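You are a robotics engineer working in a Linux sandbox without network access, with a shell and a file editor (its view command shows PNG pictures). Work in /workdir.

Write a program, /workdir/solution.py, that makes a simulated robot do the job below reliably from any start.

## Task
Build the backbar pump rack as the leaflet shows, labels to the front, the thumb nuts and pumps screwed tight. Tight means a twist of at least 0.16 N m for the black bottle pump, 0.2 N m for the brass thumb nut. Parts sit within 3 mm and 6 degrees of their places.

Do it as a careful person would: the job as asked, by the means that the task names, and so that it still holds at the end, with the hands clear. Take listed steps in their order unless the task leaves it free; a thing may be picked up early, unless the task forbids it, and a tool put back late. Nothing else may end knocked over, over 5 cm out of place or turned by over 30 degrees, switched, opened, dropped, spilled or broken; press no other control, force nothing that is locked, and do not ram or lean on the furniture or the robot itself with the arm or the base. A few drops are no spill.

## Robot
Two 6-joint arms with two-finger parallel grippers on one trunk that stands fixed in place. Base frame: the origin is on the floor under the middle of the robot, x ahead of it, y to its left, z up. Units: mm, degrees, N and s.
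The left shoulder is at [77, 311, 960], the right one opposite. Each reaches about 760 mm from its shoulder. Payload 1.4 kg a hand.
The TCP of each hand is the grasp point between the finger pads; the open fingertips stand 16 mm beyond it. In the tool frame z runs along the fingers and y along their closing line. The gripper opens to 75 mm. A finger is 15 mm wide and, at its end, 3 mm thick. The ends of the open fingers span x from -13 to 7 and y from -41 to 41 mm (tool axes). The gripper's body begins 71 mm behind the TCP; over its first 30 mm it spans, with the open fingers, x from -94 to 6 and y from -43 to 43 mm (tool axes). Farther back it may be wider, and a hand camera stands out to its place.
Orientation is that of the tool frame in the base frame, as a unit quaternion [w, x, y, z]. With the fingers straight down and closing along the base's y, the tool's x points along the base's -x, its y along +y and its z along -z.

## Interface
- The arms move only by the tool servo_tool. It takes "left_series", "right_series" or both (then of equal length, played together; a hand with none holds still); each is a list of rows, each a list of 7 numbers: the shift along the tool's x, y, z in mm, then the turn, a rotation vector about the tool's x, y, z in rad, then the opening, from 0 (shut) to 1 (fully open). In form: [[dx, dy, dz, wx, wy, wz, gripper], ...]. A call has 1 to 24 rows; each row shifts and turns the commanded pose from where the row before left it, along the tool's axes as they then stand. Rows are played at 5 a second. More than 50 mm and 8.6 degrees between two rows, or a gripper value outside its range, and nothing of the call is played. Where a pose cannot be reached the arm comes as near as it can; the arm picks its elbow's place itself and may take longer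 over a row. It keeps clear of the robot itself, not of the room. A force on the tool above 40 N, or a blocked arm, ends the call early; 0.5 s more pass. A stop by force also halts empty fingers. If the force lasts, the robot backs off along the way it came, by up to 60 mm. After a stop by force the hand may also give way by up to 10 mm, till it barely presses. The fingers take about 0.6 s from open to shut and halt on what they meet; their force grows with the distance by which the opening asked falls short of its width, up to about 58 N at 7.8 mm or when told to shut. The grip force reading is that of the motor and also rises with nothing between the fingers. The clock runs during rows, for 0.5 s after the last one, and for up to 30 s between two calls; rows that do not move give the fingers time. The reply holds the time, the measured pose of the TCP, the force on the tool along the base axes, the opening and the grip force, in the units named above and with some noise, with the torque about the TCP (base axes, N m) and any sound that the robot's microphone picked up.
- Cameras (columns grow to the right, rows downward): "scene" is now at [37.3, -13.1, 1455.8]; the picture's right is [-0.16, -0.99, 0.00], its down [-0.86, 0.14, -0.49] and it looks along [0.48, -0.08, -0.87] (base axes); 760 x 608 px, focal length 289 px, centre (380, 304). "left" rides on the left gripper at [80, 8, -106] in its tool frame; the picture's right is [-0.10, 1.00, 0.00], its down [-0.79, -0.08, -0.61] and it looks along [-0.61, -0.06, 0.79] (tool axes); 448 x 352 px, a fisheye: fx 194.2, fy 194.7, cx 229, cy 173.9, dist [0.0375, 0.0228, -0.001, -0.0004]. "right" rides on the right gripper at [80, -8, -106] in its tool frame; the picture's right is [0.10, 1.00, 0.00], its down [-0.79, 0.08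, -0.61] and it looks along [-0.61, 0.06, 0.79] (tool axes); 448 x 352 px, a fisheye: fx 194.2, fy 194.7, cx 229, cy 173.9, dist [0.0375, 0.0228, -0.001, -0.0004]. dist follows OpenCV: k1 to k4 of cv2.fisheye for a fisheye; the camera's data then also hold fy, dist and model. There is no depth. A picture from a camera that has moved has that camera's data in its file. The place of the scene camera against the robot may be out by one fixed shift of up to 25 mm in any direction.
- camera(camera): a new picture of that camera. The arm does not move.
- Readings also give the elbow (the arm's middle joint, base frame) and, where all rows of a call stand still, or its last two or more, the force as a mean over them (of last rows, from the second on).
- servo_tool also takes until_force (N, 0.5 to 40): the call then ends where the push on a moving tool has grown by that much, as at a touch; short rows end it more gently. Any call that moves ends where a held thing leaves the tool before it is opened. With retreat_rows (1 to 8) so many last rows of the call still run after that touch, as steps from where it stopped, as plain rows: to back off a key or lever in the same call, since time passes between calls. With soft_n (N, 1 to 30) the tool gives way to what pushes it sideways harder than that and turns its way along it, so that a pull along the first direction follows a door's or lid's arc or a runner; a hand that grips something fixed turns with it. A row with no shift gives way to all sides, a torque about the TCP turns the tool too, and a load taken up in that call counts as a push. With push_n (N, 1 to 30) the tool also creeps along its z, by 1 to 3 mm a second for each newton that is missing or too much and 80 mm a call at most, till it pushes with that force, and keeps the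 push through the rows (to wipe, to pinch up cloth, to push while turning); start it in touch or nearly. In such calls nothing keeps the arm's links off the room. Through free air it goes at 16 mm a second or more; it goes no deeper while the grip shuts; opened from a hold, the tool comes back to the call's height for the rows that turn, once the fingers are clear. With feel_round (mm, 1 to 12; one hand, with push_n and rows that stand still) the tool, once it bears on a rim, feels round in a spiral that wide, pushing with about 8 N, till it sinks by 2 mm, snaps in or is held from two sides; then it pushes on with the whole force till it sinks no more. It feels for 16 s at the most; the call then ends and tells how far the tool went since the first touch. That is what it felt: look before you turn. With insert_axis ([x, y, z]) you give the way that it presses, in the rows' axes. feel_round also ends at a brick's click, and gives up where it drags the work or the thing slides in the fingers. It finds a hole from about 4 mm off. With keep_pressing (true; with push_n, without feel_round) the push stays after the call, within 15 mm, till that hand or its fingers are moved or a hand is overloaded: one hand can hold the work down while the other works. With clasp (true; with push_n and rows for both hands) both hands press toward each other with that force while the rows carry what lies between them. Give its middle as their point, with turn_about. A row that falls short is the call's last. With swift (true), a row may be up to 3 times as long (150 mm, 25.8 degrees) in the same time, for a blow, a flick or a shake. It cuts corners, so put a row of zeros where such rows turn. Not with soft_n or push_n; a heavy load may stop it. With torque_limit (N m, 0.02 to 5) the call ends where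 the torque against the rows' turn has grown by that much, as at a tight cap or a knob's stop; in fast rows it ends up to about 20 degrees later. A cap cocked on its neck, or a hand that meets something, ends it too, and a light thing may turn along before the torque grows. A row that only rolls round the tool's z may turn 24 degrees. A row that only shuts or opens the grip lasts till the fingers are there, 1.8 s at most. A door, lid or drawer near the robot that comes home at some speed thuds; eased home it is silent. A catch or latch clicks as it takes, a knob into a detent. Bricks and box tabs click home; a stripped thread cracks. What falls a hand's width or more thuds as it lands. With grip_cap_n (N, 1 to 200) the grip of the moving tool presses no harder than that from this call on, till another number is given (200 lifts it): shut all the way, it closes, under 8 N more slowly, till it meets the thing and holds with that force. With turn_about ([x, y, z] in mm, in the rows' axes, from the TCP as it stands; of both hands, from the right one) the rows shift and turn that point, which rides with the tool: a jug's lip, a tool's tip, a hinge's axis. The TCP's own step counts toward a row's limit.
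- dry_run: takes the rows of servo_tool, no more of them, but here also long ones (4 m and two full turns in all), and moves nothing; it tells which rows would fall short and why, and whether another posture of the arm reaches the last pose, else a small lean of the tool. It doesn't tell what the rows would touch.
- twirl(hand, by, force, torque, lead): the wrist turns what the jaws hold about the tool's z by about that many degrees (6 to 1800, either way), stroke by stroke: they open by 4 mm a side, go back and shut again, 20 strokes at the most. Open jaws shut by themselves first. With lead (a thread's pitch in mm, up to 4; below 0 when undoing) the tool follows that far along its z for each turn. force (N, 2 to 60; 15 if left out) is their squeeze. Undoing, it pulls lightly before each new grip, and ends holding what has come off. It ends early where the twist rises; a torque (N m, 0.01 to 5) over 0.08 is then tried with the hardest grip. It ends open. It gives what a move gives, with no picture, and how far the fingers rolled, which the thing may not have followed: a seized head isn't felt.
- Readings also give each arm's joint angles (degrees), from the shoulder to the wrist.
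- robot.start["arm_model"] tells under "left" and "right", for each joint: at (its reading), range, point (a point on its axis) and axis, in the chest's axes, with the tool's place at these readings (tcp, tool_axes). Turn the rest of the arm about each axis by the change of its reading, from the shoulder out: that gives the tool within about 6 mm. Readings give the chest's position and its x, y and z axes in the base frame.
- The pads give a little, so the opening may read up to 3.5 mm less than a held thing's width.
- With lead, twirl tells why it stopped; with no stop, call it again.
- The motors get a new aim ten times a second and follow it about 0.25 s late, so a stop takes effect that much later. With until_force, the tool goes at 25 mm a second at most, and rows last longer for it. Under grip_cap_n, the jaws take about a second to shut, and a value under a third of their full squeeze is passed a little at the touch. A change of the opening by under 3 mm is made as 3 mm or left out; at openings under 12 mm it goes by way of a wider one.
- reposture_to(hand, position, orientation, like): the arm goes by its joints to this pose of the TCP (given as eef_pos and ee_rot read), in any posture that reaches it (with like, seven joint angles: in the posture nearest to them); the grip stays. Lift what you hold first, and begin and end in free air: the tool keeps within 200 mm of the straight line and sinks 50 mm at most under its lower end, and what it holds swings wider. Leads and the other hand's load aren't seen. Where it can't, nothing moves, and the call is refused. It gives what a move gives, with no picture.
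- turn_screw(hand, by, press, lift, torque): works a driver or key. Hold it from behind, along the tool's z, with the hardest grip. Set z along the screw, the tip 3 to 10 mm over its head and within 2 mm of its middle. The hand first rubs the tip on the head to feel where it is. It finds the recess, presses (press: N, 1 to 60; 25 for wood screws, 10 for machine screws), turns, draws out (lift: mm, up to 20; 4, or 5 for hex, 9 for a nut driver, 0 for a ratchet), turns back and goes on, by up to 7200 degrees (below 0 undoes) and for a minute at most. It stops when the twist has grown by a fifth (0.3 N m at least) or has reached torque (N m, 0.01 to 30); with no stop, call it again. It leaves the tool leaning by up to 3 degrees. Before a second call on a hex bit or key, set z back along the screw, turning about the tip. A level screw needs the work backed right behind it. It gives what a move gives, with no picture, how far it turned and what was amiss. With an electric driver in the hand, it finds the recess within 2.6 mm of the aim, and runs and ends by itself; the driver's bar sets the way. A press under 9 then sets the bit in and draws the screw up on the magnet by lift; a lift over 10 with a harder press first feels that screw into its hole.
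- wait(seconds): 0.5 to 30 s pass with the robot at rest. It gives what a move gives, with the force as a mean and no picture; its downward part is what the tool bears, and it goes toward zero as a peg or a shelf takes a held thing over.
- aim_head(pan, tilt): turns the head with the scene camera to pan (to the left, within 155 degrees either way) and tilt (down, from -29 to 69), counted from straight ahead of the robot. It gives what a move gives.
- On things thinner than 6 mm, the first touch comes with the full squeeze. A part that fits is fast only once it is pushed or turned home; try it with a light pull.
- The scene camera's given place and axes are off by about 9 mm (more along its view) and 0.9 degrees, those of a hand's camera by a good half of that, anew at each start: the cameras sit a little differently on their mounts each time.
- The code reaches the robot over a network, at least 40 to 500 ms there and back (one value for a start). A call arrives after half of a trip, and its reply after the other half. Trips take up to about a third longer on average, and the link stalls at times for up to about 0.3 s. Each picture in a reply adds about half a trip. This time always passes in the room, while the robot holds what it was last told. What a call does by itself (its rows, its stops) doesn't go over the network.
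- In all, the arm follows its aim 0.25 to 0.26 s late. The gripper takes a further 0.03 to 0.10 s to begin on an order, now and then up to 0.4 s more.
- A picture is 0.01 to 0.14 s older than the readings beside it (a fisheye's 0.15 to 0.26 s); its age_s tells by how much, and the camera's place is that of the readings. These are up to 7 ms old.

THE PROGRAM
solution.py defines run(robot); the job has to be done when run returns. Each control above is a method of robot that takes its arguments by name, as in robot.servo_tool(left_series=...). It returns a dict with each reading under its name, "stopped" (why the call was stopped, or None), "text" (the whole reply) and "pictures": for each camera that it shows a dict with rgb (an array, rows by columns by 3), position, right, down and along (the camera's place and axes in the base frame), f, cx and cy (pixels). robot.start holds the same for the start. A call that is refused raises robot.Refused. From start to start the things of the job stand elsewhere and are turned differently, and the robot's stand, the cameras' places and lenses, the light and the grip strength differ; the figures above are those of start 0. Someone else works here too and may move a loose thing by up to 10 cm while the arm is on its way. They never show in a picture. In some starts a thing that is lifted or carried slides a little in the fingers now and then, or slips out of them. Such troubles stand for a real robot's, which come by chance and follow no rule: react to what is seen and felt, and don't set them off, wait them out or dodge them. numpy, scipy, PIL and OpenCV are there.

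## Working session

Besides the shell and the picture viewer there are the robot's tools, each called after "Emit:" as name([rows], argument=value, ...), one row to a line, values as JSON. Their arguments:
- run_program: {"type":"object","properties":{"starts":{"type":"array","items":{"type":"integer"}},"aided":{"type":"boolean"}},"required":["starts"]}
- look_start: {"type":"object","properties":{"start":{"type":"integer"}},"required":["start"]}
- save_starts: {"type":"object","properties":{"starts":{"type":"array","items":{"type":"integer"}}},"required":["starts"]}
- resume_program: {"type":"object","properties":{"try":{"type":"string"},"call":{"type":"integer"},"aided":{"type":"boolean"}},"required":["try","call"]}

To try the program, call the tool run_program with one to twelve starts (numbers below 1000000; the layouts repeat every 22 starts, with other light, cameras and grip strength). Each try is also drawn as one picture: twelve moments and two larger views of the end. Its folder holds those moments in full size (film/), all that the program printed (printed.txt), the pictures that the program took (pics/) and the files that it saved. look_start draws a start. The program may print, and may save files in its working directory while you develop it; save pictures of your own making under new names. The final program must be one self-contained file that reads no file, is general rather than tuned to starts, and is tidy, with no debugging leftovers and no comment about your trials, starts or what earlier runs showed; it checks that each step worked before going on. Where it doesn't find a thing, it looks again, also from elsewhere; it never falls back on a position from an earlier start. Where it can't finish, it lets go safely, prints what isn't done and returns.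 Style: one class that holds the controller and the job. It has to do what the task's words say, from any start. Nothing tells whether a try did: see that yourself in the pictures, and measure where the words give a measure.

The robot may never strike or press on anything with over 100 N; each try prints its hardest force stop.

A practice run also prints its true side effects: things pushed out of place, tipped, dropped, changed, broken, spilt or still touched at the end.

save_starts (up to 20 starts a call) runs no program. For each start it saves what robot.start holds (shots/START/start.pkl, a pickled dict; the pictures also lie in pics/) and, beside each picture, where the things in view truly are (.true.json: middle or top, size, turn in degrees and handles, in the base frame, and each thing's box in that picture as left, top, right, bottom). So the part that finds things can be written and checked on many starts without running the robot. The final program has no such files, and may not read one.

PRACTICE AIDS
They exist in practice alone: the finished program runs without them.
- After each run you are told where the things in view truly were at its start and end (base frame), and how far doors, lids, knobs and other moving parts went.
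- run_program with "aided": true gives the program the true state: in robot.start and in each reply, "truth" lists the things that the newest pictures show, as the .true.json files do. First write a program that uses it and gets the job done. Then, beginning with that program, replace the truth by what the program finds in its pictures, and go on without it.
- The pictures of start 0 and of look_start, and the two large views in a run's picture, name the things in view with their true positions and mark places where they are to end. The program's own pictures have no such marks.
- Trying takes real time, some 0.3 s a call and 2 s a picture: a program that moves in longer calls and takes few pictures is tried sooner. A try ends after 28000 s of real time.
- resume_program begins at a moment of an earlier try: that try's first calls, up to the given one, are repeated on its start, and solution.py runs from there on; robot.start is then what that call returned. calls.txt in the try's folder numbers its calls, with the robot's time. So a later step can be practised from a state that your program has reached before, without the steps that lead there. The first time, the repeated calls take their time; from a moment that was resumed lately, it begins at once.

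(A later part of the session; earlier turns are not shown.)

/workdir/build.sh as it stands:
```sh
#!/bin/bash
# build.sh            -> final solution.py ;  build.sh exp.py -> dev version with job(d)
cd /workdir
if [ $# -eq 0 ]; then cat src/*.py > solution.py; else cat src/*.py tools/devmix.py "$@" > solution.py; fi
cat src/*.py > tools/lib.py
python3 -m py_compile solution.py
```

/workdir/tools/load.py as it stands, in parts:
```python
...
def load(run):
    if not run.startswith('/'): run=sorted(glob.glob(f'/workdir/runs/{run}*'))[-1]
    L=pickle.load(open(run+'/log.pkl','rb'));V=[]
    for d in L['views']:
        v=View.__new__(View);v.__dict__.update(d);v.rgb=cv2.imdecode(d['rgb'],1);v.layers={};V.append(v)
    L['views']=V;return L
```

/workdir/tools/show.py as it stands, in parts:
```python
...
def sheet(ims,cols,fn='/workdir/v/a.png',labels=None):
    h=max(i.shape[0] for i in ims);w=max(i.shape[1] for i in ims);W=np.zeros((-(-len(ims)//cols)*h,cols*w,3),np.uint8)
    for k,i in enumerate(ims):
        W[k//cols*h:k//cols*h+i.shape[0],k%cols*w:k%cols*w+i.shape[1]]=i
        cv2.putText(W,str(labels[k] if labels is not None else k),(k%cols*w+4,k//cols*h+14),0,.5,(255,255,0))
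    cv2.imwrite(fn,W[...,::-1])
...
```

```bash
cd /workdir; cat src/50_control.py tools/devmix.py tools/ex6.py
```

```text
# ------------------------------------------------------------------ the robot

TABLE_HEIGHT = 740.0
PARKED = np.array([-60.0, 0, 88, 80, 90, 0])
TOE = np.array([6.5, 0, 15.5])  # the lowest corner of a tilted finger
# Where each hand takes its first pictures: bearing from the rack's, distance, height, azimuth, tilt, roll.
TOUR = ((45, 250, 270, -15, 5, 0), (38, 370, 270, -50, 35, 20), (28, 460, 280, -50, 50, -15),
        (12, 445, 300, 10, 55, 25), (5, 340, 270, 35, 20, -20), (-14, 330, 260, 35, 10, 25),
        (-7, 490, 270, 55, 45, 0), (6, 510, 250, 0, 35, -25), (20, 330, 330, -20, 40, 0))


class Trouble(Exception):
    """A step that did not work; it may be tried again."""


class RackBuilder:
    """Poses are in the rack's frame, with z = 0 on the table, once the survey has found the rack."""

    def __init__(self, robot):
        self.robot, self.reply = robot, robot.start
        self.aim = {hand: self.read_pose(hand) for hand in SIDE}
        self.opening = dict.fromkeys(SIDE, OPEN)
        self.base = {hand: shift(z=-TABLE_HEIGHT) for hand in SIDE}
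        self.zeros = {hand: np.zeros(6) for hand in SIDE}
        self.mount = {hand: inverse(self.aim[hand]) @ View(robot.start["pictures"][hand]).pose for hand in SIDE}
        self.parts, self.held = {}, dict.fromkeys(SIDE)

    # -------------------------------------------------------------- where the hands are

    def read_pose(self, hand):
        pose = shift(*self.reply[f"{hand}_eef_pos"])
        pose[:3, :3] = Rotation.from_quat(self.reply[f"{hand}_ee_rot"], scalar_first=True).as_matrix()
        return pose

    def gap(self, hand):
        return self.reply[f"{hand}_opening"]

    def trailing(self, hand):
        return solve_arm(hand, self.aim[hand])[0] - solve_arm(hand, self.read_pose(hand))[0]

    def link_angles(self, hand):
        """Joint readings with bending and backlash added, but without the errors of the joints' zeros."""
        joints = solve_arm(hand, self.read_pose(hand))[0]
        return joints + sag(hand, joints) - BACKLASH * np.tanh(self.trailing(hand) / 0.15)

    def joints(self, hand):
        return self.link_angles(hand) + self.zeros[hand]

    def tool(self, hand, joints=None):
        return self.base[hand] @ forward(hand, self.joints(hand) if joints is None else joints)

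    def reach(self, hand, poses):
        """Joint angles for poses of the tool, and how much the arm has to spare there."""
        joints, spare = solve_arm(hand, inverse(self.base[hand]) @ poses)
        read = joints - self.zeros[hand]
        return joints, np.minimum(spare, 2 * np.minimum(read - JOINT_MIN, JOINT_MAX - read).min(-1))

    def look(self, hand):
        view = View(self.robot.camera(camera=hand)["pictures"][hand], hand)
        view.joints, view.opening, view.mount = self.link_angles(hand), self.gap(hand), self.mount[hand]
        view.pose = self.tool(hand) @ view.mount
        return view

    # -------------------------------------------------------------- moving

    def play(self, hand, aims, openings=None, **options):
        """Sends commanded poses, one a row, with the opening in mm for each."""
        openings = np.broadcast_to(self.opening[hand] if openings is None else openings, len(aims))
        rows = []
        for aim, opening in zip(aims, openings):
            for pose in between(self.aim[hand], aim, 48, 8.3):
                twist = to_twist(inverse(self.aim[hand]) @ pose)
                rows.append(np.r_[twist[:3], np.radians(twist[3:]), np.clip(opening / OPEN, 0, 1)].tolist())
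                self.aim[hand] = pose
        for i in range(0, len(rows), 24):
            self.reply = self.robot.servo_tool(**{f"{hand}_series": rows[i:i + 24]}, **options)
            self.opening[hand] = OPEN * rows[i:i + 24][-1][6]
            if self.reply["stopped"]:
                self.aim[hand] = self.read_pose(hand)
                raise Trouble(f"the {hand} arm stopped: {self.reply['stopped']}")

    def command(self, hand, joints, heading):
        """The command that brings the joints to true angles when they move the ways of heading."""
        return forward(hand, joints - self.zeros[hand] - sag(hand, joints) + DROOP + heading * (FRICTION + BACKLASH))

    def plan_rows(self, hand, path):
        """Commands for a path of true joint angles, each joint led by its friction."""
        heading = np.clip((self.trailing(hand) - DROOP) / FRICTION, -1, 1)
        aims, last = [], self.joints(hand)
        for joints in path:
            heading = np.clip(heading + (joints - last) / 0.12, -1, 1)
            aims.append(self.command(hand, joints, heading))
            last = joints
        return aims

    def follow(self, hand, poses, openings=None, **options):
        joints, spare = self.reach(hand, np.asarray(poses))
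        if spare.min() < -1:
            raise Trouble(f"the {hand} arm can't reach that far")
        self.play(hand, self.plan_rows(hand, joints), openings, **options)

    def glide(self, hand, goal, step=12, swing=6):
        self.follow(hand, between(self.tool(hand), goal, step, swing))

    def swing(self, hand, joints):
        """Goes by the joints, through air that is known to be free."""
        start = self.joints(hand)
        count = int(np.abs(joints - start).max() / 4.5) + 2
        self.play(hand, self.plan_rows(hand, np.linspace(start, joints, count)[1:]))

    def settle(self, hand, goal, point=(0, 0, 0), within=(0.6, 0.6, 0.8), angle=0.8, tries=8):
        """Nudges joints until a point of the tool (tool frame) is at its goal; tells whether it is."""
        scale = 1 / np.r_[within, np.broadcast_to(angle, 3)]
        loaded = np.where(np.abs(self.trailing(hand) - DROOP) > 0.5 * FRICTION, np.sign(self.trailing(hand) - DROOP), 0)
        for attempt in range(tries + 1):
            joints = self.joints(hand)
            now = self.tool(hand, joints)
            miss = scale * np.r_[apply(goal, point) - apply(now, point), to_twist(goal @ inverse(now))[3:]]
            if np.abs(miss).max() < 1 or attempt == tries:
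                break
            slope = np.kron(np.eye(2), self.base[hand][:3, :3]) @ jacobian(hand, joints, apply(forward(hand, joints), point))
            step = self.cheapest_step(scale[:, None] * slope, miss, loaded)
            lag, way = self.trailing(hand), np.sign(step)
            fresh = np.where(way == loaded, lag, DROOP + way * 0.8 * FRICTION)
            lag = np.where(way == 0, lag, fresh + step)
            loaded = np.where(way == 0, loaded, way)
            self.play(hand, [forward(hand, solve_arm(hand, self.read_pose(hand))[0] + lag)])
        return np.abs(miss).max() < 1

    @staticmethod
    def cheapest_step(slope, miss, loaded):
        """The joint step that best makes up for miss; a joint that has to turn back is the less sure."""
        best, lever = (np.inf, None), np.linalg.norm(slope, axis=0)
        for used in itertools.product((False, True), repeat=6):
            part, step = slope[:, used], np.zeros(6)
            step[list(used)] = np.linalg.solve(part.T @ part + 0.3 * np.eye(sum(used)), part.T @ miss)
            doubt = np.where(np.sign(step) == loaded, 0.03, 0.13) * lever * used
            cost = np.sum((miss - slope @ step) ** 2) + np.sum(doubt ** 2)
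            if any(used) and cost < best[0]:
                best = cost, step
        return best[1]

    def set_opening(self, hand, opening, **options):
        self.play(hand, [self.aim[hand]], opening, **options)

    # -------------------------------------------------------------- keeping clear

    def obstacles(self, hand, without=()):
        other = next(h for h in SIDE if h != hand)
        away = list(without) + [self.held[hand] and self.held[hand].name]
        return ([part for name, part in self.parts.items() if name not in away]
                + [Part("other hand", gripper_shape(round(self.gap(other)), 20), self.tool(other))])

    def riding(self, hand, opening=None):
        """The gripper and what it holds, in the tool's frame."""
        opening = max(self.gap(hand), self.opening[hand]) if opening is None else opening
        return [Part("gripper", gripper_shape(round(opening), 4), np.eye(4))] + [p for p in [self.held[hand]] if p]

    def detours(self, hand, pose):
        """Joint angles for the pose and for poses above it, drawn back toward the shoulder."""
        back = unit((apply(self.base[hand], shoulder(hand)) - pose[:3, 3]) * [1, 1, 0])
        found = [self.reach(hand, pose)[0]]
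        for lift, pull in ((30, 0), (70, 0), (120, 0), (170, 0), (30, 50), (80, 60), (140, 60), (200, 70), (150, 140), (260, 150)):
            joints, spare = self.reach(hand, shift(*(lift * Z + pull * back)) @ pose @ turn(1, np.array([0, -8, -16])))
            found += list(joints[spare > 3][:1])
        return found

    def travel(self, hand, goal):
        """Takes the hand to a pose by the shortest way found that keeps clear of everything."""
        moving, obstacles, start = self.riding(hand), self.obstacles(hand), self.tool(hand)
        ends = np.array([start, goal])
        room = clearance(moving, ends, obstacles)
        stops = self.detours(hand, start), self.detours(hand, goal)

        def length(a, b):
            return np.abs(b - a) @ [9, 8, 7, 3.5, 3, 2] / 1.8

        @functools.cache
        def leg(a, b):
            a, b = stops[a[0]][a[1]], stops[b[0]][b[1]]
            path = np.linspace(a, b, int(length(a, b) / 9) + 2)[1:]
            poses = self.tool(hand, path)
            apart = np.linalg.norm(poses[:, None, :3, 3] - ends[:, :3, 3], axis=2)
            gaps = clearance(moving, poses, obstacles)
            return path, gaps, np.min(gaps - np.minimum(18, np.min(room - 1.5 + 0.25 * apart, 1)))

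        routes = sorted(itertools.product(range(len(stops[0])), range(len(stops[1]))), key=lambda r: sum(
            map(length, (stops[0][0], stops[0][r[0]], stops[1][r[1]]), (stops[0][r[0]], stops[1][r[1]], stops[1][0]))))
        best, margin = None, -12
        for i, j in routes:
            legs = [((0, 0), (0, i)), ((1, j), (1, 0)), ((0, i), (1, j))]
            if all(leg(*pair)[2] > margin for pair in legs):
                best, margin = [leg(*legs[k]) for k in (0, 2, 1)], min(leg(*pair)[2] for pair in legs)
                if margin >= 0:
                    break
        if best is None or min(b[1].min() for b in best) < min(1, room.min() - 2):
            raise Trouble(f"no free way for the {hand} hand")
        path, gaps = (np.concatenate([b[k] for b in best]) for k in (0, 1))
        path, gaps = np.r_[[stops[0][0]], path], np.r_[room[0], gaps]
        strides = np.r_[0, np.maximum(length(path[:-1], path[1:]), 1e-3)]
        covered = np.cumsum(strides)
        speed = np.minimum(np.clip(1.6 * ndimage.minimum_filter1d(gaps, 3), 10, 40), 10 + np.minimum(covered, covered[-1] - covered))
        clock = np.cumsum(strides / speed)
        ticks = np.linspace(0, clock[-1], int(clock[-1]) + 2)[1:]
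        self.play(hand, self.plan_rows(hand, np.transpose([np.interp(ticks, clock, column) for column in path.T])))

    def park(self, hand):
        self.travel(hand, self.tool(hand, PARKED))

    # -------------------------------------------------------------- calibration

    def camera_pose(self, hand, link_angles, errors):
        seat = shift(*shoulder(hand)) @ from_twist(errors[12:]) @ shift(*-shoulder(hand))
        return self.base[hand] @ seat @ forward(hand, link_angles + errors[:6]) @ self.mount[hand] @ from_twist(errors[6:12])

    def find_mount(self, hand, views):
        """Seats the camera on its gripper by the outline of the fingers, which all views share."""
        steady = copy.copy(views[0])
        steady.rgb = np.percentile([view.rgb for view in views], 60, axis=0).astype(np.uint8)
        steady.pose, steady.mount = self.mount[hand], None
        fingers = Part("fingers", finger_outline(), np.eye(4))
        share = fit([([steady], shift(*steady.pose[:3, 3]), [5, 4, 5, 0.4, 0.4, 0.4])], [fingers], [steady])[0]
        if share[0] < 0.5:
            raise Trouble(f"the {hand} camera doesn't see its fingers")
        self.mount[hand] = steady.pose
        for view in views:
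            view.pose, view.mount = self.tool(hand, view.joints) @ steady.pose, steady.pose

    def calibrate(self, views):
        """Finds the errors of the joints' zeros and of the seats from features that the pictures share."""
        features = [find_features(view, ndimage.binary_erosion(view.open_sight(), iterations=3)) for view in views]
        matches = {(i, j): match_features(features[i][1], features[j][1])
                   for i, j in itertools.combinations(range(len(views)), 2)
                   if views[i].pose[:3, 2] @ views[j].pose[:3, 2] > 0.5}
        count, own = len(views), {"left": slice(0, 18), "right": slice(18, 36)}
        spread = np.r_[ERROR_SPREAD, ERROR_SPREAD, np.tile([0.3, 0.3, 0.3, 0.06, 0.06, 0.06], count)]
        state = np.zeros(len(spread))
        for tolerance in (0.12, 0.05, 0.015, 0.006):
            points, *sightings = landmarks(views, [f[0] for f in features], matches, tolerance)
            if len(points) < 100:
                raise Trouble("the hand cameras see too little to calibrate the arms")
            for _ in range(6):
                slope = np.c_[np.zeros((6 * count, 36)), np.eye(6 * count)]
                for i, view in enumerate(views):
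                    first, *nudged = (self.camera_pose(view.hand, view.joints, state[own[view.hand]] + nudge)
                                      for nudge in np.r_[np.zeros((1, 18)), 0.01 * np.eye(18)])
                    slope[6 * i:6 * i + 6, own[view.hand]] = np.transpose([to_twist(inverse(first) @ p) for p in nudged]) / 0.01
                normal, pull, follow, self.error = reduce_bundle(views, points, *sightings)
                step = np.linalg.solve(slope.T @ normal @ slope + np.diag(spread ** -2), slope.T @ pull - state / spread ** 2)
                state, points = state + step, follow(slope @ step)
                for view, twist in zip(views, state[36:].reshape(-1, 6)):
                    view.pose = self.camera_pose(view.hand, view.joints, state[own[view.hand]]) @ from_twist(twist)
        for hand in SIDE:
            errors = state[own[hand]]
            self.base[hand] = self.base[hand] @ shift(*shoulder(hand)) @ from_twist(errors[12:]) @ shift(*-shoulder(hand))
            self.zeros[hand], self.mount[hand] = errors[:6], self.mount[hand] @ from_twist(errors[6:12])
        self.state, self.points = state, len(points)

    def take_tour(self, hand):
        """Pictures of the table from high above it, in many postures."""
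        middle = apply(self.base[hand], shoulder(hand)) * [1, 1, 0]
        toward, side, views = np.degrees(np.arctan2(-middle[1], -middle[0])), SIDE[hand], []
        for bearing, distance, height, azimuth, tilt, roll in TOUR:
            pose = shift(*middle) @ turn(2, toward + side * bearing) @ shift(distance, 0, height)
            self.swing(hand, self.reach(hand, pose @ pointing(side * azimuth, tilt) @ turn(2, roll))[0])
            views.append(self.look(hand))
        self.swing(hand, PARKED)
        return views



import pickle, time, traceback, os, glob
np.set_printoptions(precision=2, suppress=True, linewidth=170)
class Spy:
    """dev only: records every call"""
    def __init__(s, robot):
        s.r=robot; s.start=robot.start; s.Refused=robot.Refused; s.n=0; s.calls=[]; s.truth=robot.start.get('truth'); s.t=0
    def __getattr__(s, name):
        def f(**kw):
            r=getattr(s.r,name)(**kw); s.n+=1
            if r.get('truth'): s.truth=r['truth']
            s.t=r.get('time_s',s.t)
            s.calls.append((s.n,name,kw,{k:v for k,v in r.items() if k not in('pictures','text')}))
            extra=[l for l in r['text'].split('\n') if 'sound' in l or 'note' in l.lower()]
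            if r.get('stopped') or extra: log('   [call',s.n,'stopped:',r.get('stopped'),extra,']')
            return r
        return f
LOG=[None]
def log(*a):
    if LOG[0] is None: LOG[0]=open('log.txt','w')
    print(*[x.round(2) if isinstance(x,np.ndarray) else round(float(x),2) if isinstance(x,(float,np.floating)) else x for x in a],file=LOG[0],flush=True)
def slim(v):
    return {k:(cv2.imencode('.png',x)[1] if k=='rgb' else copy.deepcopy(x)) for k,x in v.__dict__.items()}
def fat(d):
    v=View.__new__(View);v.__dict__.update(d);v.rgb=cv2.imdecode(d['rgb'],1);return v
class Dev(RackBuilder):
    def __init__(s, robot):
        s.views=[]; s.marks={}; super().__init__(Spy(robot))
    def look(s, *a, **k):
        v=super().look(*a, **k); s.note(v); return v
    def note(s,v):
        v.call=s.robot.n; v.truth=s.robot.truth; s.views.append(v)
    def true(s,name):
        return [t for t in s.robot.truth if name in t['name']]
    def save(s):
        pickle.dump(dict(views=[slim(v) for v in s.views],calls=s.robot.calls,state=s.getstate()),open('log.pkl','wb'))
    def getstate(s):
        st={k:x for k,x in s.__dict__.items() if k not in('robot','reply','views','marks','parts','held')}
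        enc=lambda p:p and {**p.__dict__,'shape':next(k for k,x in SHAPES.items() if x is p.shape)}
        return copy.deepcopy((st,{k:enc(p) for k,p in s.parts.items()},{k:enc(p) for k,p in s.held.items()},{k:x for k,x in s.reply.items() if k not in('pictures','text')}))
    def setstate(s,S):
        def dec(d):
            if not d: return None
            p=Part.__new__(Part);p.__dict__.update(d);p.shape=SHAPES[d['shape']];return p
        s.__dict__.update(S[0]);s.parts={k:dec(d) for k,d in S[1].items()};s.held={k:dec(d) for k,d in S[2].items()};s.reply=S[3]
def run(robot):
    d=Dev(robot)
    try: job(d)
    finally: d.save(); log('cpu',time.process_time(),'robot',d.robot.t,'calls',d.robot.n)
def job(d):
    for h in SIDE: d.swing(h,PARKED)
    v=View(d.robot.camera(camera='scene')['pictures']['scene']);v.pose=shift(z=-TABLE_HEIGHT)@v.pose;d.note(v)
    inner=np.array([(x,y,8) for x in np.linspace(-68,68,6) for y in np.linspace(-128,128,10)])
    outer=np.array([(x,y,8) for x in np.linspace(-68,68,10) for y in (-146,146)]+[(x,y,8) for x in (-88,110) for y in np.linspace(-128,128,16)])
    g=guesses([v],'grey',inner,outer,(500,0),(300,600),np.arange(-60,61,5),cell=6)
    log([(s,to_twist(p)) for s,p in g]);F=g[0][1]
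    for h in SIDE: d.base[h]=inverse(F)@d.base[h]
    v.pose=inverse(F)@v.pose
    V={h:d.take_tour(h) for h in SIDE}
    d.save();os.rename('log.pkl','raw.pkl')
    for h in SIDE: d.find_mount(h,V[h])
    t=time.process_time();d.calibrate(V['left']+V['right']);log('calib',d.points,d.error,time.process_time()-t,d.state[:18],d.state[18:36])
```

```bash
cd /workdir; ./build.sh tools/ex6.py; cat tools/load.py tools/show.py tools/lay.py
```

```text
import pickle,glob,sys
from lib import *
np.set_printoptions(precision=2,suppress=True,linewidth=170)
def load(run):
    if not run.startswith('/'): run=sorted(glob.glob(f'/workdir/runs/{run}*'))[-1]
    L=pickle.load(open(run+'/log.pkl','rb'));V=[]
    for d in L['views']:
        v=View.__new__(View);v.__dict__.update(d);v.rgb=cv2.imdecode(d['rgb'],1);v.layers={};V.append(v)
    L['views']=V;return L
from load import *
def pin(v,at,up=(0,0,1),size=600,span=200,aspect=1.):
    """virtual pinhole view aimed at a world point; returns image and projector"""
    z=unit(np.array(at,float)-v.pose[:3,3]);x=unit(np.cross(z,up));y=np.cross(z,x);R=np.c_[x,y,z]
    f=size/span*np.linalg.norm(np.array(at)-v.pose[:3,3]);W=int(size*aspect)
    r,c=np.indices((size,W));d=np.dstack([(c-W/2)/f,(r-size/2)/f,np.ones((size,W))])@R.T
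    uv=v.project(d+v.pose[:3,3]).astype(np.float32)
    im=cv2.remap(v.rgb,uv[...,0],uv[...,1],cv2.INTER_CUBIC)
    def pj(P):
        L=(np.asarray(P,float)-v.pose[:3,3])@R;return L[...,:2]/np.maximum(L[...,2:],1)*f+[W/2,size/2]
    return im,pj
def lines(im,pj,Ls,col=(255,0,0),t=1):
    for L in Ls: cv2.polylines(im,[(pj(L)*16).round().astype(np.int32)],False,col,t,cv2.LINE_AA,4)
def dots(im,pj,P,col=(255,0,0),r=1):
    for p in pj(P): cv2.circle(im,tuple((p*16).round().astype(int).tolist()),int(16*r),col,-1,cv2.LINE_AA,4)
def boxl(lo,hi,T=np.eye(4)):
    C=np.array(list(itertools.product(*zip(lo,hi))),float)
    return [apply(T,C[[i,j]]) for i in range(8) for j in range(i) if bin(i^j).count('1')==1]
def circ(c,r,T=np.eye(4)):
    a=np.linspace(0,2*np.pi,40);return [apply(T,np.array(c)+r*np.c_[np.cos(a),np.sin(a),0*a])]
def sheet(ims,cols,fn='/workdir/v/a.png',labels=None):
    h=max(i.shape[0] for i in ims);w=max(i.shape[1] for i in ims);W=np.zeros((-(-len(ims)//cols)*h,cols*w,3),np.uint8)
    for k,i in enumerate(ims):
        W[k//cols*h:k//cols*h+i.shape[0],k%cols*w:k%cols*w+i.shape[1]]=i
        cv2.putText(W,str(labels[k] if labels is not None else k),(k%cols*w+4,k//cols*h+14),0,.5,(255,255,0))
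    cv2.imwrite(fn,W[...,::-1])
def gamma(im,g=.55): return (255*(im/255.)**g).astype(np.uint8)
def ortho(V,F,ar,br,scale=4,axes=(0,1,2),level=0,mind=.35,maxd=330,top=8):
    """plane of frame F: picture's up = axes[0], left = axes[1]"""
    a=np.arange(ar[1],ar[0],-1/scale);b=np.arange(br[1],br[0],-1/scale)
    P=np.zeros((len(a),len(b),3));P[...,axes[0]]=a[:,None];P[...,axes[1]]=b[None];P[...,axes[2]]=level
    P=apply(F,P.reshape(-1,3)).reshape(P.shape);S=[];Q=[]
    for v in V:
        d=v.pose[:3,3]-P;dist=np.linalg.norm(d,axis=-1);c=np.abs(d@F[:3,axes[2]])/dist
        uv=v.project(P).astype(np.float32);ok=v.inside(uv)&(c>mind)&(dist<maxd)&(uv[...,1]<140+np.abs(np.abs(uv[...,0]-228)-50)*.6)
        if ok.mean()<.05: continue
        S.append(cv2.remap(v.rgb,uv[...,0],uv[...,1],cv2.INTER_CUBIC));Q.append(np.where(ok,(c/dist)**3*1e6,0))
    S=np.array(S,np.float32);Q=np.array(Q,np.float32)
    im=((S*Q[...,None]).sum(0)/(Q.sum(0)[...,None]+1e-9)).clip(0,255).astype(np.uint8)
    for k in range(int(np.ceil(ar[0]/10))*10,int(ar[1]),10):
        r=int((ar[1]-k)*scale);im[r,::6]=(255,0,0);cv2.putText(im,str(k),(0,r+3),0,.33,(255,0,255))
    for k in range(int(np.ceil(br[0]/10))*10,int(br[1]),10):
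        c=int((br[1]-k)*scale);im[::6,c]=(255,0,0);cv2.putText(im,str(k),(c-10,im.shape[0]-3),0,.3,(255,0,255))
    return im
import json,glob,pickle
import numpy as np
def things(s):
    out={}
    for c in ['scene','left','right']:
        for x in json.load(open(f'/workdir/shots/{s}/pics/000_{c}.true.json'))['things']:
            if 'size' in x: out[(x['name'],tuple(x['centre']))]=x
    return list(out.values())
if __name__=='__main__':
  for s in range(24):
    T=things(s)
    d=pickle.load(open(f'/workdir/shots/{s}/start.pkl','rb'))
    def f(k): return ' '.join('(%d,%d,%d)'%(x['centre'][0],x['centre'][1],x['yaw']) for x in T if k in x['name'])
    print(s,'z',T[0]['foot_top_z'],'chest',d['chest position'],'f',d['pictures']['scene']['f'],d['pictures']['left']['f'],'rack',f('rack'),'pumps',f('bottle pump')[:14],'B',f('backbar'))
    print('      tags',f('purple name'),'keep',f('keeper'),'pan',f('pan'),'grate',f('grate'),'nuts',f('nut'))
```

Emit:
run_program(starts=[18,0,5], aided=true)

```text
start 18: the program ran to its end; ended at 69 s after 41 calls; force stops 0; side effects: none; picture: runs/011_start18/film.png
truly, at the start (base frame, mm): purple backbar bottle middle [676.0, -77.0, 801.0], turned -148.0 degrees; purple name tag middle [408.0, -282.0, 763.0], turned -149.0 degrees; orange backbar bottle middle [664.0, -308.0, 801.0], turned -120.0 degrees; orange name tag middle [346.0, -318.0, 763.0], turned -149.0 degrees; green backbar bottle middle [524.0, -146.0, 801.0], turned -10.0 degrees; green name tag middle [470.0, -245.0, 763.0], turned -149.0 degrees; white keeper plate middle [346.0, -510.0, 756.0], turned -44.0 degrees; black drip pan middle [272.0, -609.0, 748.0], turned -19.0 degrees; steel drip grate middle [189.0, -693.0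, 752.0], turned 140.0 degrees; black bottle pump middle [620.0, -128.0, 816.0], turned -135.0 degrees; black bottle pump middle [673.0, -181.0, 816.0], turned -135.0 degrees; black bottle pump middle [726.0, -234.0, 816.0], turned -135.0 degrees; brass thumb nut middle [197.0, -498.0, 746.0], turned -149.0 degrees; brass thumb nut middle [143.0, -480.0, 746.0], turned -151.0 degrees; wooden tag holder middle [408.0, -282.0, 748.0], turned -149.0 degrees; wooden plate rest middle [346.0, -510.0, 747.0], turned -134.0 degrees
truly, at the end (base frame, mm): purple backbar bottle middle [676.0, -77.0, 801.0], turned -148.0 degrees; purple name tag middle [408.0, -282.0, 763.0], turned -149.0 degrees; orange backbar bottle middle [664.0, -308.0, 801.0], turned -120.0 degrees; orange name tag middle [346.0, -318.0, 763.0], turned -149.0 degrees; green backbar bottle middle [524.0, -146.0, 801.0], turned -10.0 degrees; green name tag middle [470.0, -245.0, 763.0], turned -149.0 degrees; white keeper plate middle [346.0, -510.0, 756.0], turned -44.0 degrees; black drip pan middle [272.0, -609.0, 748.0], turned -19.0 degrees; steel drip grate middle [189.0, -693.0, 752.0], turned 140.0 degrees; black bottle pump middle [620.0, -128.0, 816.0], turned -135.0 degrees; black bottle pump middle [673.0, -181.0, 816.0], turned -135.0 degrees; black bottle pump middle [726.0, -234.0, 816.0], turned -135.0 degrees; brass thumb nut middle [197.0, -498.0, 746.0], turned -149.0 degrees; brass thumb nut middle [143.0, -480.0, 746.0], turned -151.0 degrees; wooden plate rest middle [346.0, -510.0, 747.0], turned -134.0 degrees; steel pump rack middle [487.0, -395.0, 801.0], turned -135.0 degrees

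start 0: the program ran to its end; ended at 70 s after 41 calls; force stops 0; side effects: none; picture: runs/011_start0/film.png
truly, at the start (base frame, mm): purple backbar bottle middle [518.0, 163.0, 801.0], turned 148.0 degrees; purple name tag middle [405.0, 32.0, 763.0], turned -95.0 degrees; orange backbar bottle middle [572.0, 326.0, 801.0], turned -89.0 degrees; orange name tag middle [399.0, -40.0, 763.0], turned -95.0 degrees; green backbar bottle middle [749.0, 290.0, 801.0], turned 25.0 degrees; green name tag middle [411.0, 104.0, 763.0], turned -95.0 degrees; white keeper plate middle [549.0, -238.0, 756.0], turned -1.0 degrees; black drip pan middle [632.0, -324.0, 748.0], turned 3.0 degrees; steel drip grate middle [608.0, -409.0, 752.0], turned -10.0 degrees; black bottle pump middle [479.0, 248.0, 816.0], turned -90.0 degrees; black bottle pump middle [554.0, 248.0, 816.0], turned -90.0 degrees; black bottle pump middle [629.0, 248.0, 816.0], turned -90.0 degrees; brass thumb nut middle [400.0, -163.0, 746.0], turned -78.0 degrees; brass thumb nut middle [444.0, -368.0, 746.0], turned -118.0 degrees; wooden tag holder middle [405.0, 32.0, 748.0], turned -95.0 degrees; small yellow t-shirt middle [538.0, 558.0, 770.0], its own corners (two of the hem, then the upper outer ends) [[522.0, 593.0, 748.0], [520.0, 566.0, 741.0], [452.0, 501.0, 741.0], [638.0, 587.0, 741.0]], the middle of its top edge [563.0, 516.0, 741.0], 21% lying open
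truly, at the end (base frame, mm): purple backbar bottle middle [518.0, 163.0, 801.0], turned 148.0 degrees; purple name tag middle [405.0, 32.0, 763.0], turned -95.0 degrees; orange backbar bottle middle [572.0, 326.0, 801.0], turned -89.0 degrees; orange name tag middle [399.0, -40.0, 763.0], turned -95.0 degrees; green backbar bottle middle [749.0, 290.0, 801.0], turned 25.0 degrees; green name tag middle [411.0, 104.0, 763.0], turned -95.0 degrees; white keeper plate middle [549.0, -238.0, 756.0], turned -1.0 degrees; black drip pan middle [632.0, -324.0, 748.0], turned 3.0 degrees; steel drip grate middle [608.0, -409.0, 752.0], turned -10.0 degrees; black bottle pump middle [479.0, 248.0, 816.0], turned -90.0 degrees; black bottle pump middle [554.0, 248.0, 816.0], turned -90.0 degrees; black bottle pump middle [629.0, 248.0, 816.0], turned -90.0 degrees; brass thumb nut middle [400.0, -163.0, 746.0], turned -78.0 degrees; brass thumb nut middle [444.0, -368.0, 746.0], turned -118.0 degrees; small yellow t-shirt middle [538.0, 558.0, 770.0], its own corners (two of the hem, then the upper outer ends) [[522.0, 593.0, 748.0], [520.0, 566.0, 741.0], [452.0, 501.0, 741.0], [638.0, 587.0, 741.0]], the middle of its top edge [563.0, 516.0, 741.0], 21% lying open

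start 5: the program ran to its end; ended at 76 s after 41 calls; force stops 0; side effects: none; picture: runs/011_start5/film.png
truly, at the start (base frame, mm): purple backbar bottle middle [591.0, 315.0, 801.0], turned 39.0 degrees; purple name tag middle [425.0, -14.0, 763.0], turned -108.0 degrees; orange backbar bottle middle [755.0, 265.0, 801.0], turned 76.0 degrees; orange name tag middle [403.0, -83.0, 763.0], turned -108.0 degrees; green backbar bottle middle [507.0, 165.0, 801.0], turned -54.0 degrees; green name tag middle [447.0, 54.0, 763.0], turned -108.0 degrees; white keeper plate middle [550.0, -222.0, 756.0], turned -3.0 degrees; black drip pan middle [598.0, -299.0, 748.0], turned -1.0 degrees; steel drip grate middle [571.0, -411.0, 752.0], turned -29.0 degrees; black bottle pump middle [479.0, 248.0, 816.0], turned -90.0 degrees; black bottle pump middle [554.0, 248.0, 816.0], turned -90.0 degrees; black bottle pump middle [629.0, 248.0, 816.0], turned -90.0 degrees; brass thumb nut middle [455.0, -287.0, 746.0], turned -85.0 degrees; brass thumb nut middle [439.0, -372.0, 746.0], turned -103.0 degrees; wooden tag holder middle [425.0, -14.0, 748.0], turned -108.0 degrees; small yellow t-shirt middle [538.0, 558.0, 770.0], its own corners (two of the hem, then the upper outer ends) [[522.0, 593.0, 748.0], [520.0, 566.0, 741.0], [452.0, 501.0, 741.0], [638.0, 587.0, 741.0]], the middle of its top edge [563.0, 516.0, 741.0], 21% lying open
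truly, at the end (base frame, mm): purple backbar bottle middle [591.0, 315.0, 801.0], turned 39.0 degrees; purple name tag middle [425.0, -14.0, 763.0], turned -108.0 degrees; orange backbar bottle middle [755.0, 265.0, 801.0], turned 76.0 degrees; orange name tag middle [403.0, -83.0, 763.0], turned -108.0 degrees; green backbar bottle middle [507.0, 165.0, 801.0], turned -54.0 degrees; green name tag middle [447.0, 54.0, 763.0], turned -108.0 degrees; white keeper plate middle [550.0, -222.0, 756.0], turned -3.0 degrees; black drip pan middle [598.0, -299.0, 748.0], turned -1.0 degrees; steel drip grate middle [571.0, -411.0, 752.0], turned -29.0 degrees; black bottle pump middle [479.0, 248.0, 816.0], turned -90.0 degrees; black bottle pump middle [554.0, 248.0, 816.0], turned -90.0 degrees; black bottle pump middle [629.0, 248.0, 816.0], turned -90.0 degrees; brass thumb nut middle [455.0, -287.0, 746.0], turned -85.0 degrees; brass thumb nut middle [439.0, -372.0, 746.0], turned -103.0 degrees; small yellow t-shirt middle [538.0, 558.0, 770.0], its own corners (two of the hem, then the upper outer ends) [[522.0, 593.0, 748.0], [520.0, 566.0, 741.0], [452.0, 501.0, 741.0], [638.0, 587.0, 741.0]], the middle of its top edge [563.0, 516.0, 741.0], 21% lying open
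```

```bash
cd /workdir; for s in 18 0 5; do cat runs/011_start$s/log.txt; cat runs/011_start$s/printed.txt | tail -5; done; cat > tools/s1.py <<'E'
from show import *
import sys
L=load(sys.argv[1]);V=L['views']
sheet([v.rgb[::-1,::-1] for v in V[1:]],4)
E
rm -f v/a.png; cd tools && python3 s1.py 011_start0
```

```text
[(np.float32(0.8266621), array([ 488., -396.,    0.,    0.,    0.,  -45.])), (np.float32(0.5629982), array([ 434., -444.,    0.,    0.,    0.,  -45.])), (np.float32(0.5628853), array([ 530., -354.,    0.,    0.,    0.,  -45.])), (np.float32(0.430566), array([800., 216.,   0.,   0.,   0., -60.]))]
calib 603 0.19 3.94 [ 0.58  0.38 -0.2  -3.36  0.41  1.77  0.34 -0.98 -0.6  -0.35  0.13 -0.29 -7.18 -0.94  2.47 -0.2  -0.06 -0.01] [-0.58  0.16 -1.01  2.85  1.03 -0.94 -0.18  0.35 -0.19 -0.32  0.04  0.19  9.52 -0.15 -3.25  0.05  0.18 -0.01]
cpu 5.39 robot 68.8 calls 41
[(np.float32(0.9166712), array([584., -30.,   0.,   0.,   0.,   0.])), (np.float32(0.56250954), array([584.,  30.,   0.,   0.,   0.,  -5.])), (np.float32(0.5368491), array([ 584., -120.,    0.,    0.,    0.,    0.])), (np.float32(0.45336986), array([626., -30.,   0.,   0.,   0.,   0.]))]
calib 613 0.19 3.86 [ 0.25  0.36  0.06 -0.83  0.08  0.33  0.54 -0.07 -0.59 -0.11  0.24 -0.31 -2.32 -0.04  1.3   0.06  0.04 -0.  ] [-0.11  0.53 -0.27  2.28 -0.13 -2.31  0.15  0.55 -0.42 -0.03 -0.03 -0.2   6.96  0.13 -1.77 -0.15  0.07 -0.  ]
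cpu 5.29 robot 70.0 calls 41
[(np.float32(0.7562805), array([602., -42.,   0.,   0.,   0.,   0.])), (np.float32(0.5370314), array([608.,  18.,   0.,   0.,   0.,   0.])), (np.float32(0.45297393), array([ 602., -126.,    0.,    0.,    0.,    0.])), (np.float32(0.43234494), array([608.,  72.,   0.,   0.,   0.,   0.]))]
calib 664 0.19 3.86 [-0.24  0.21 -0.48 -0.29  0.59 -4.05  0.16  0.14 -0.56 -0.04  0.33  0.15  0.35 -0.66  1.28 -0.    0.43  0.  ] [-0.38  0.54 -0.01 -1.56 -2.71 -0.72  0.22  0.9  -0.01  0.03  0.19 -0.08  1.3   0.6  -1.39 -0.08 -0.39 -0.01]
cpu 5.33 robot 76.2 calls 41
```

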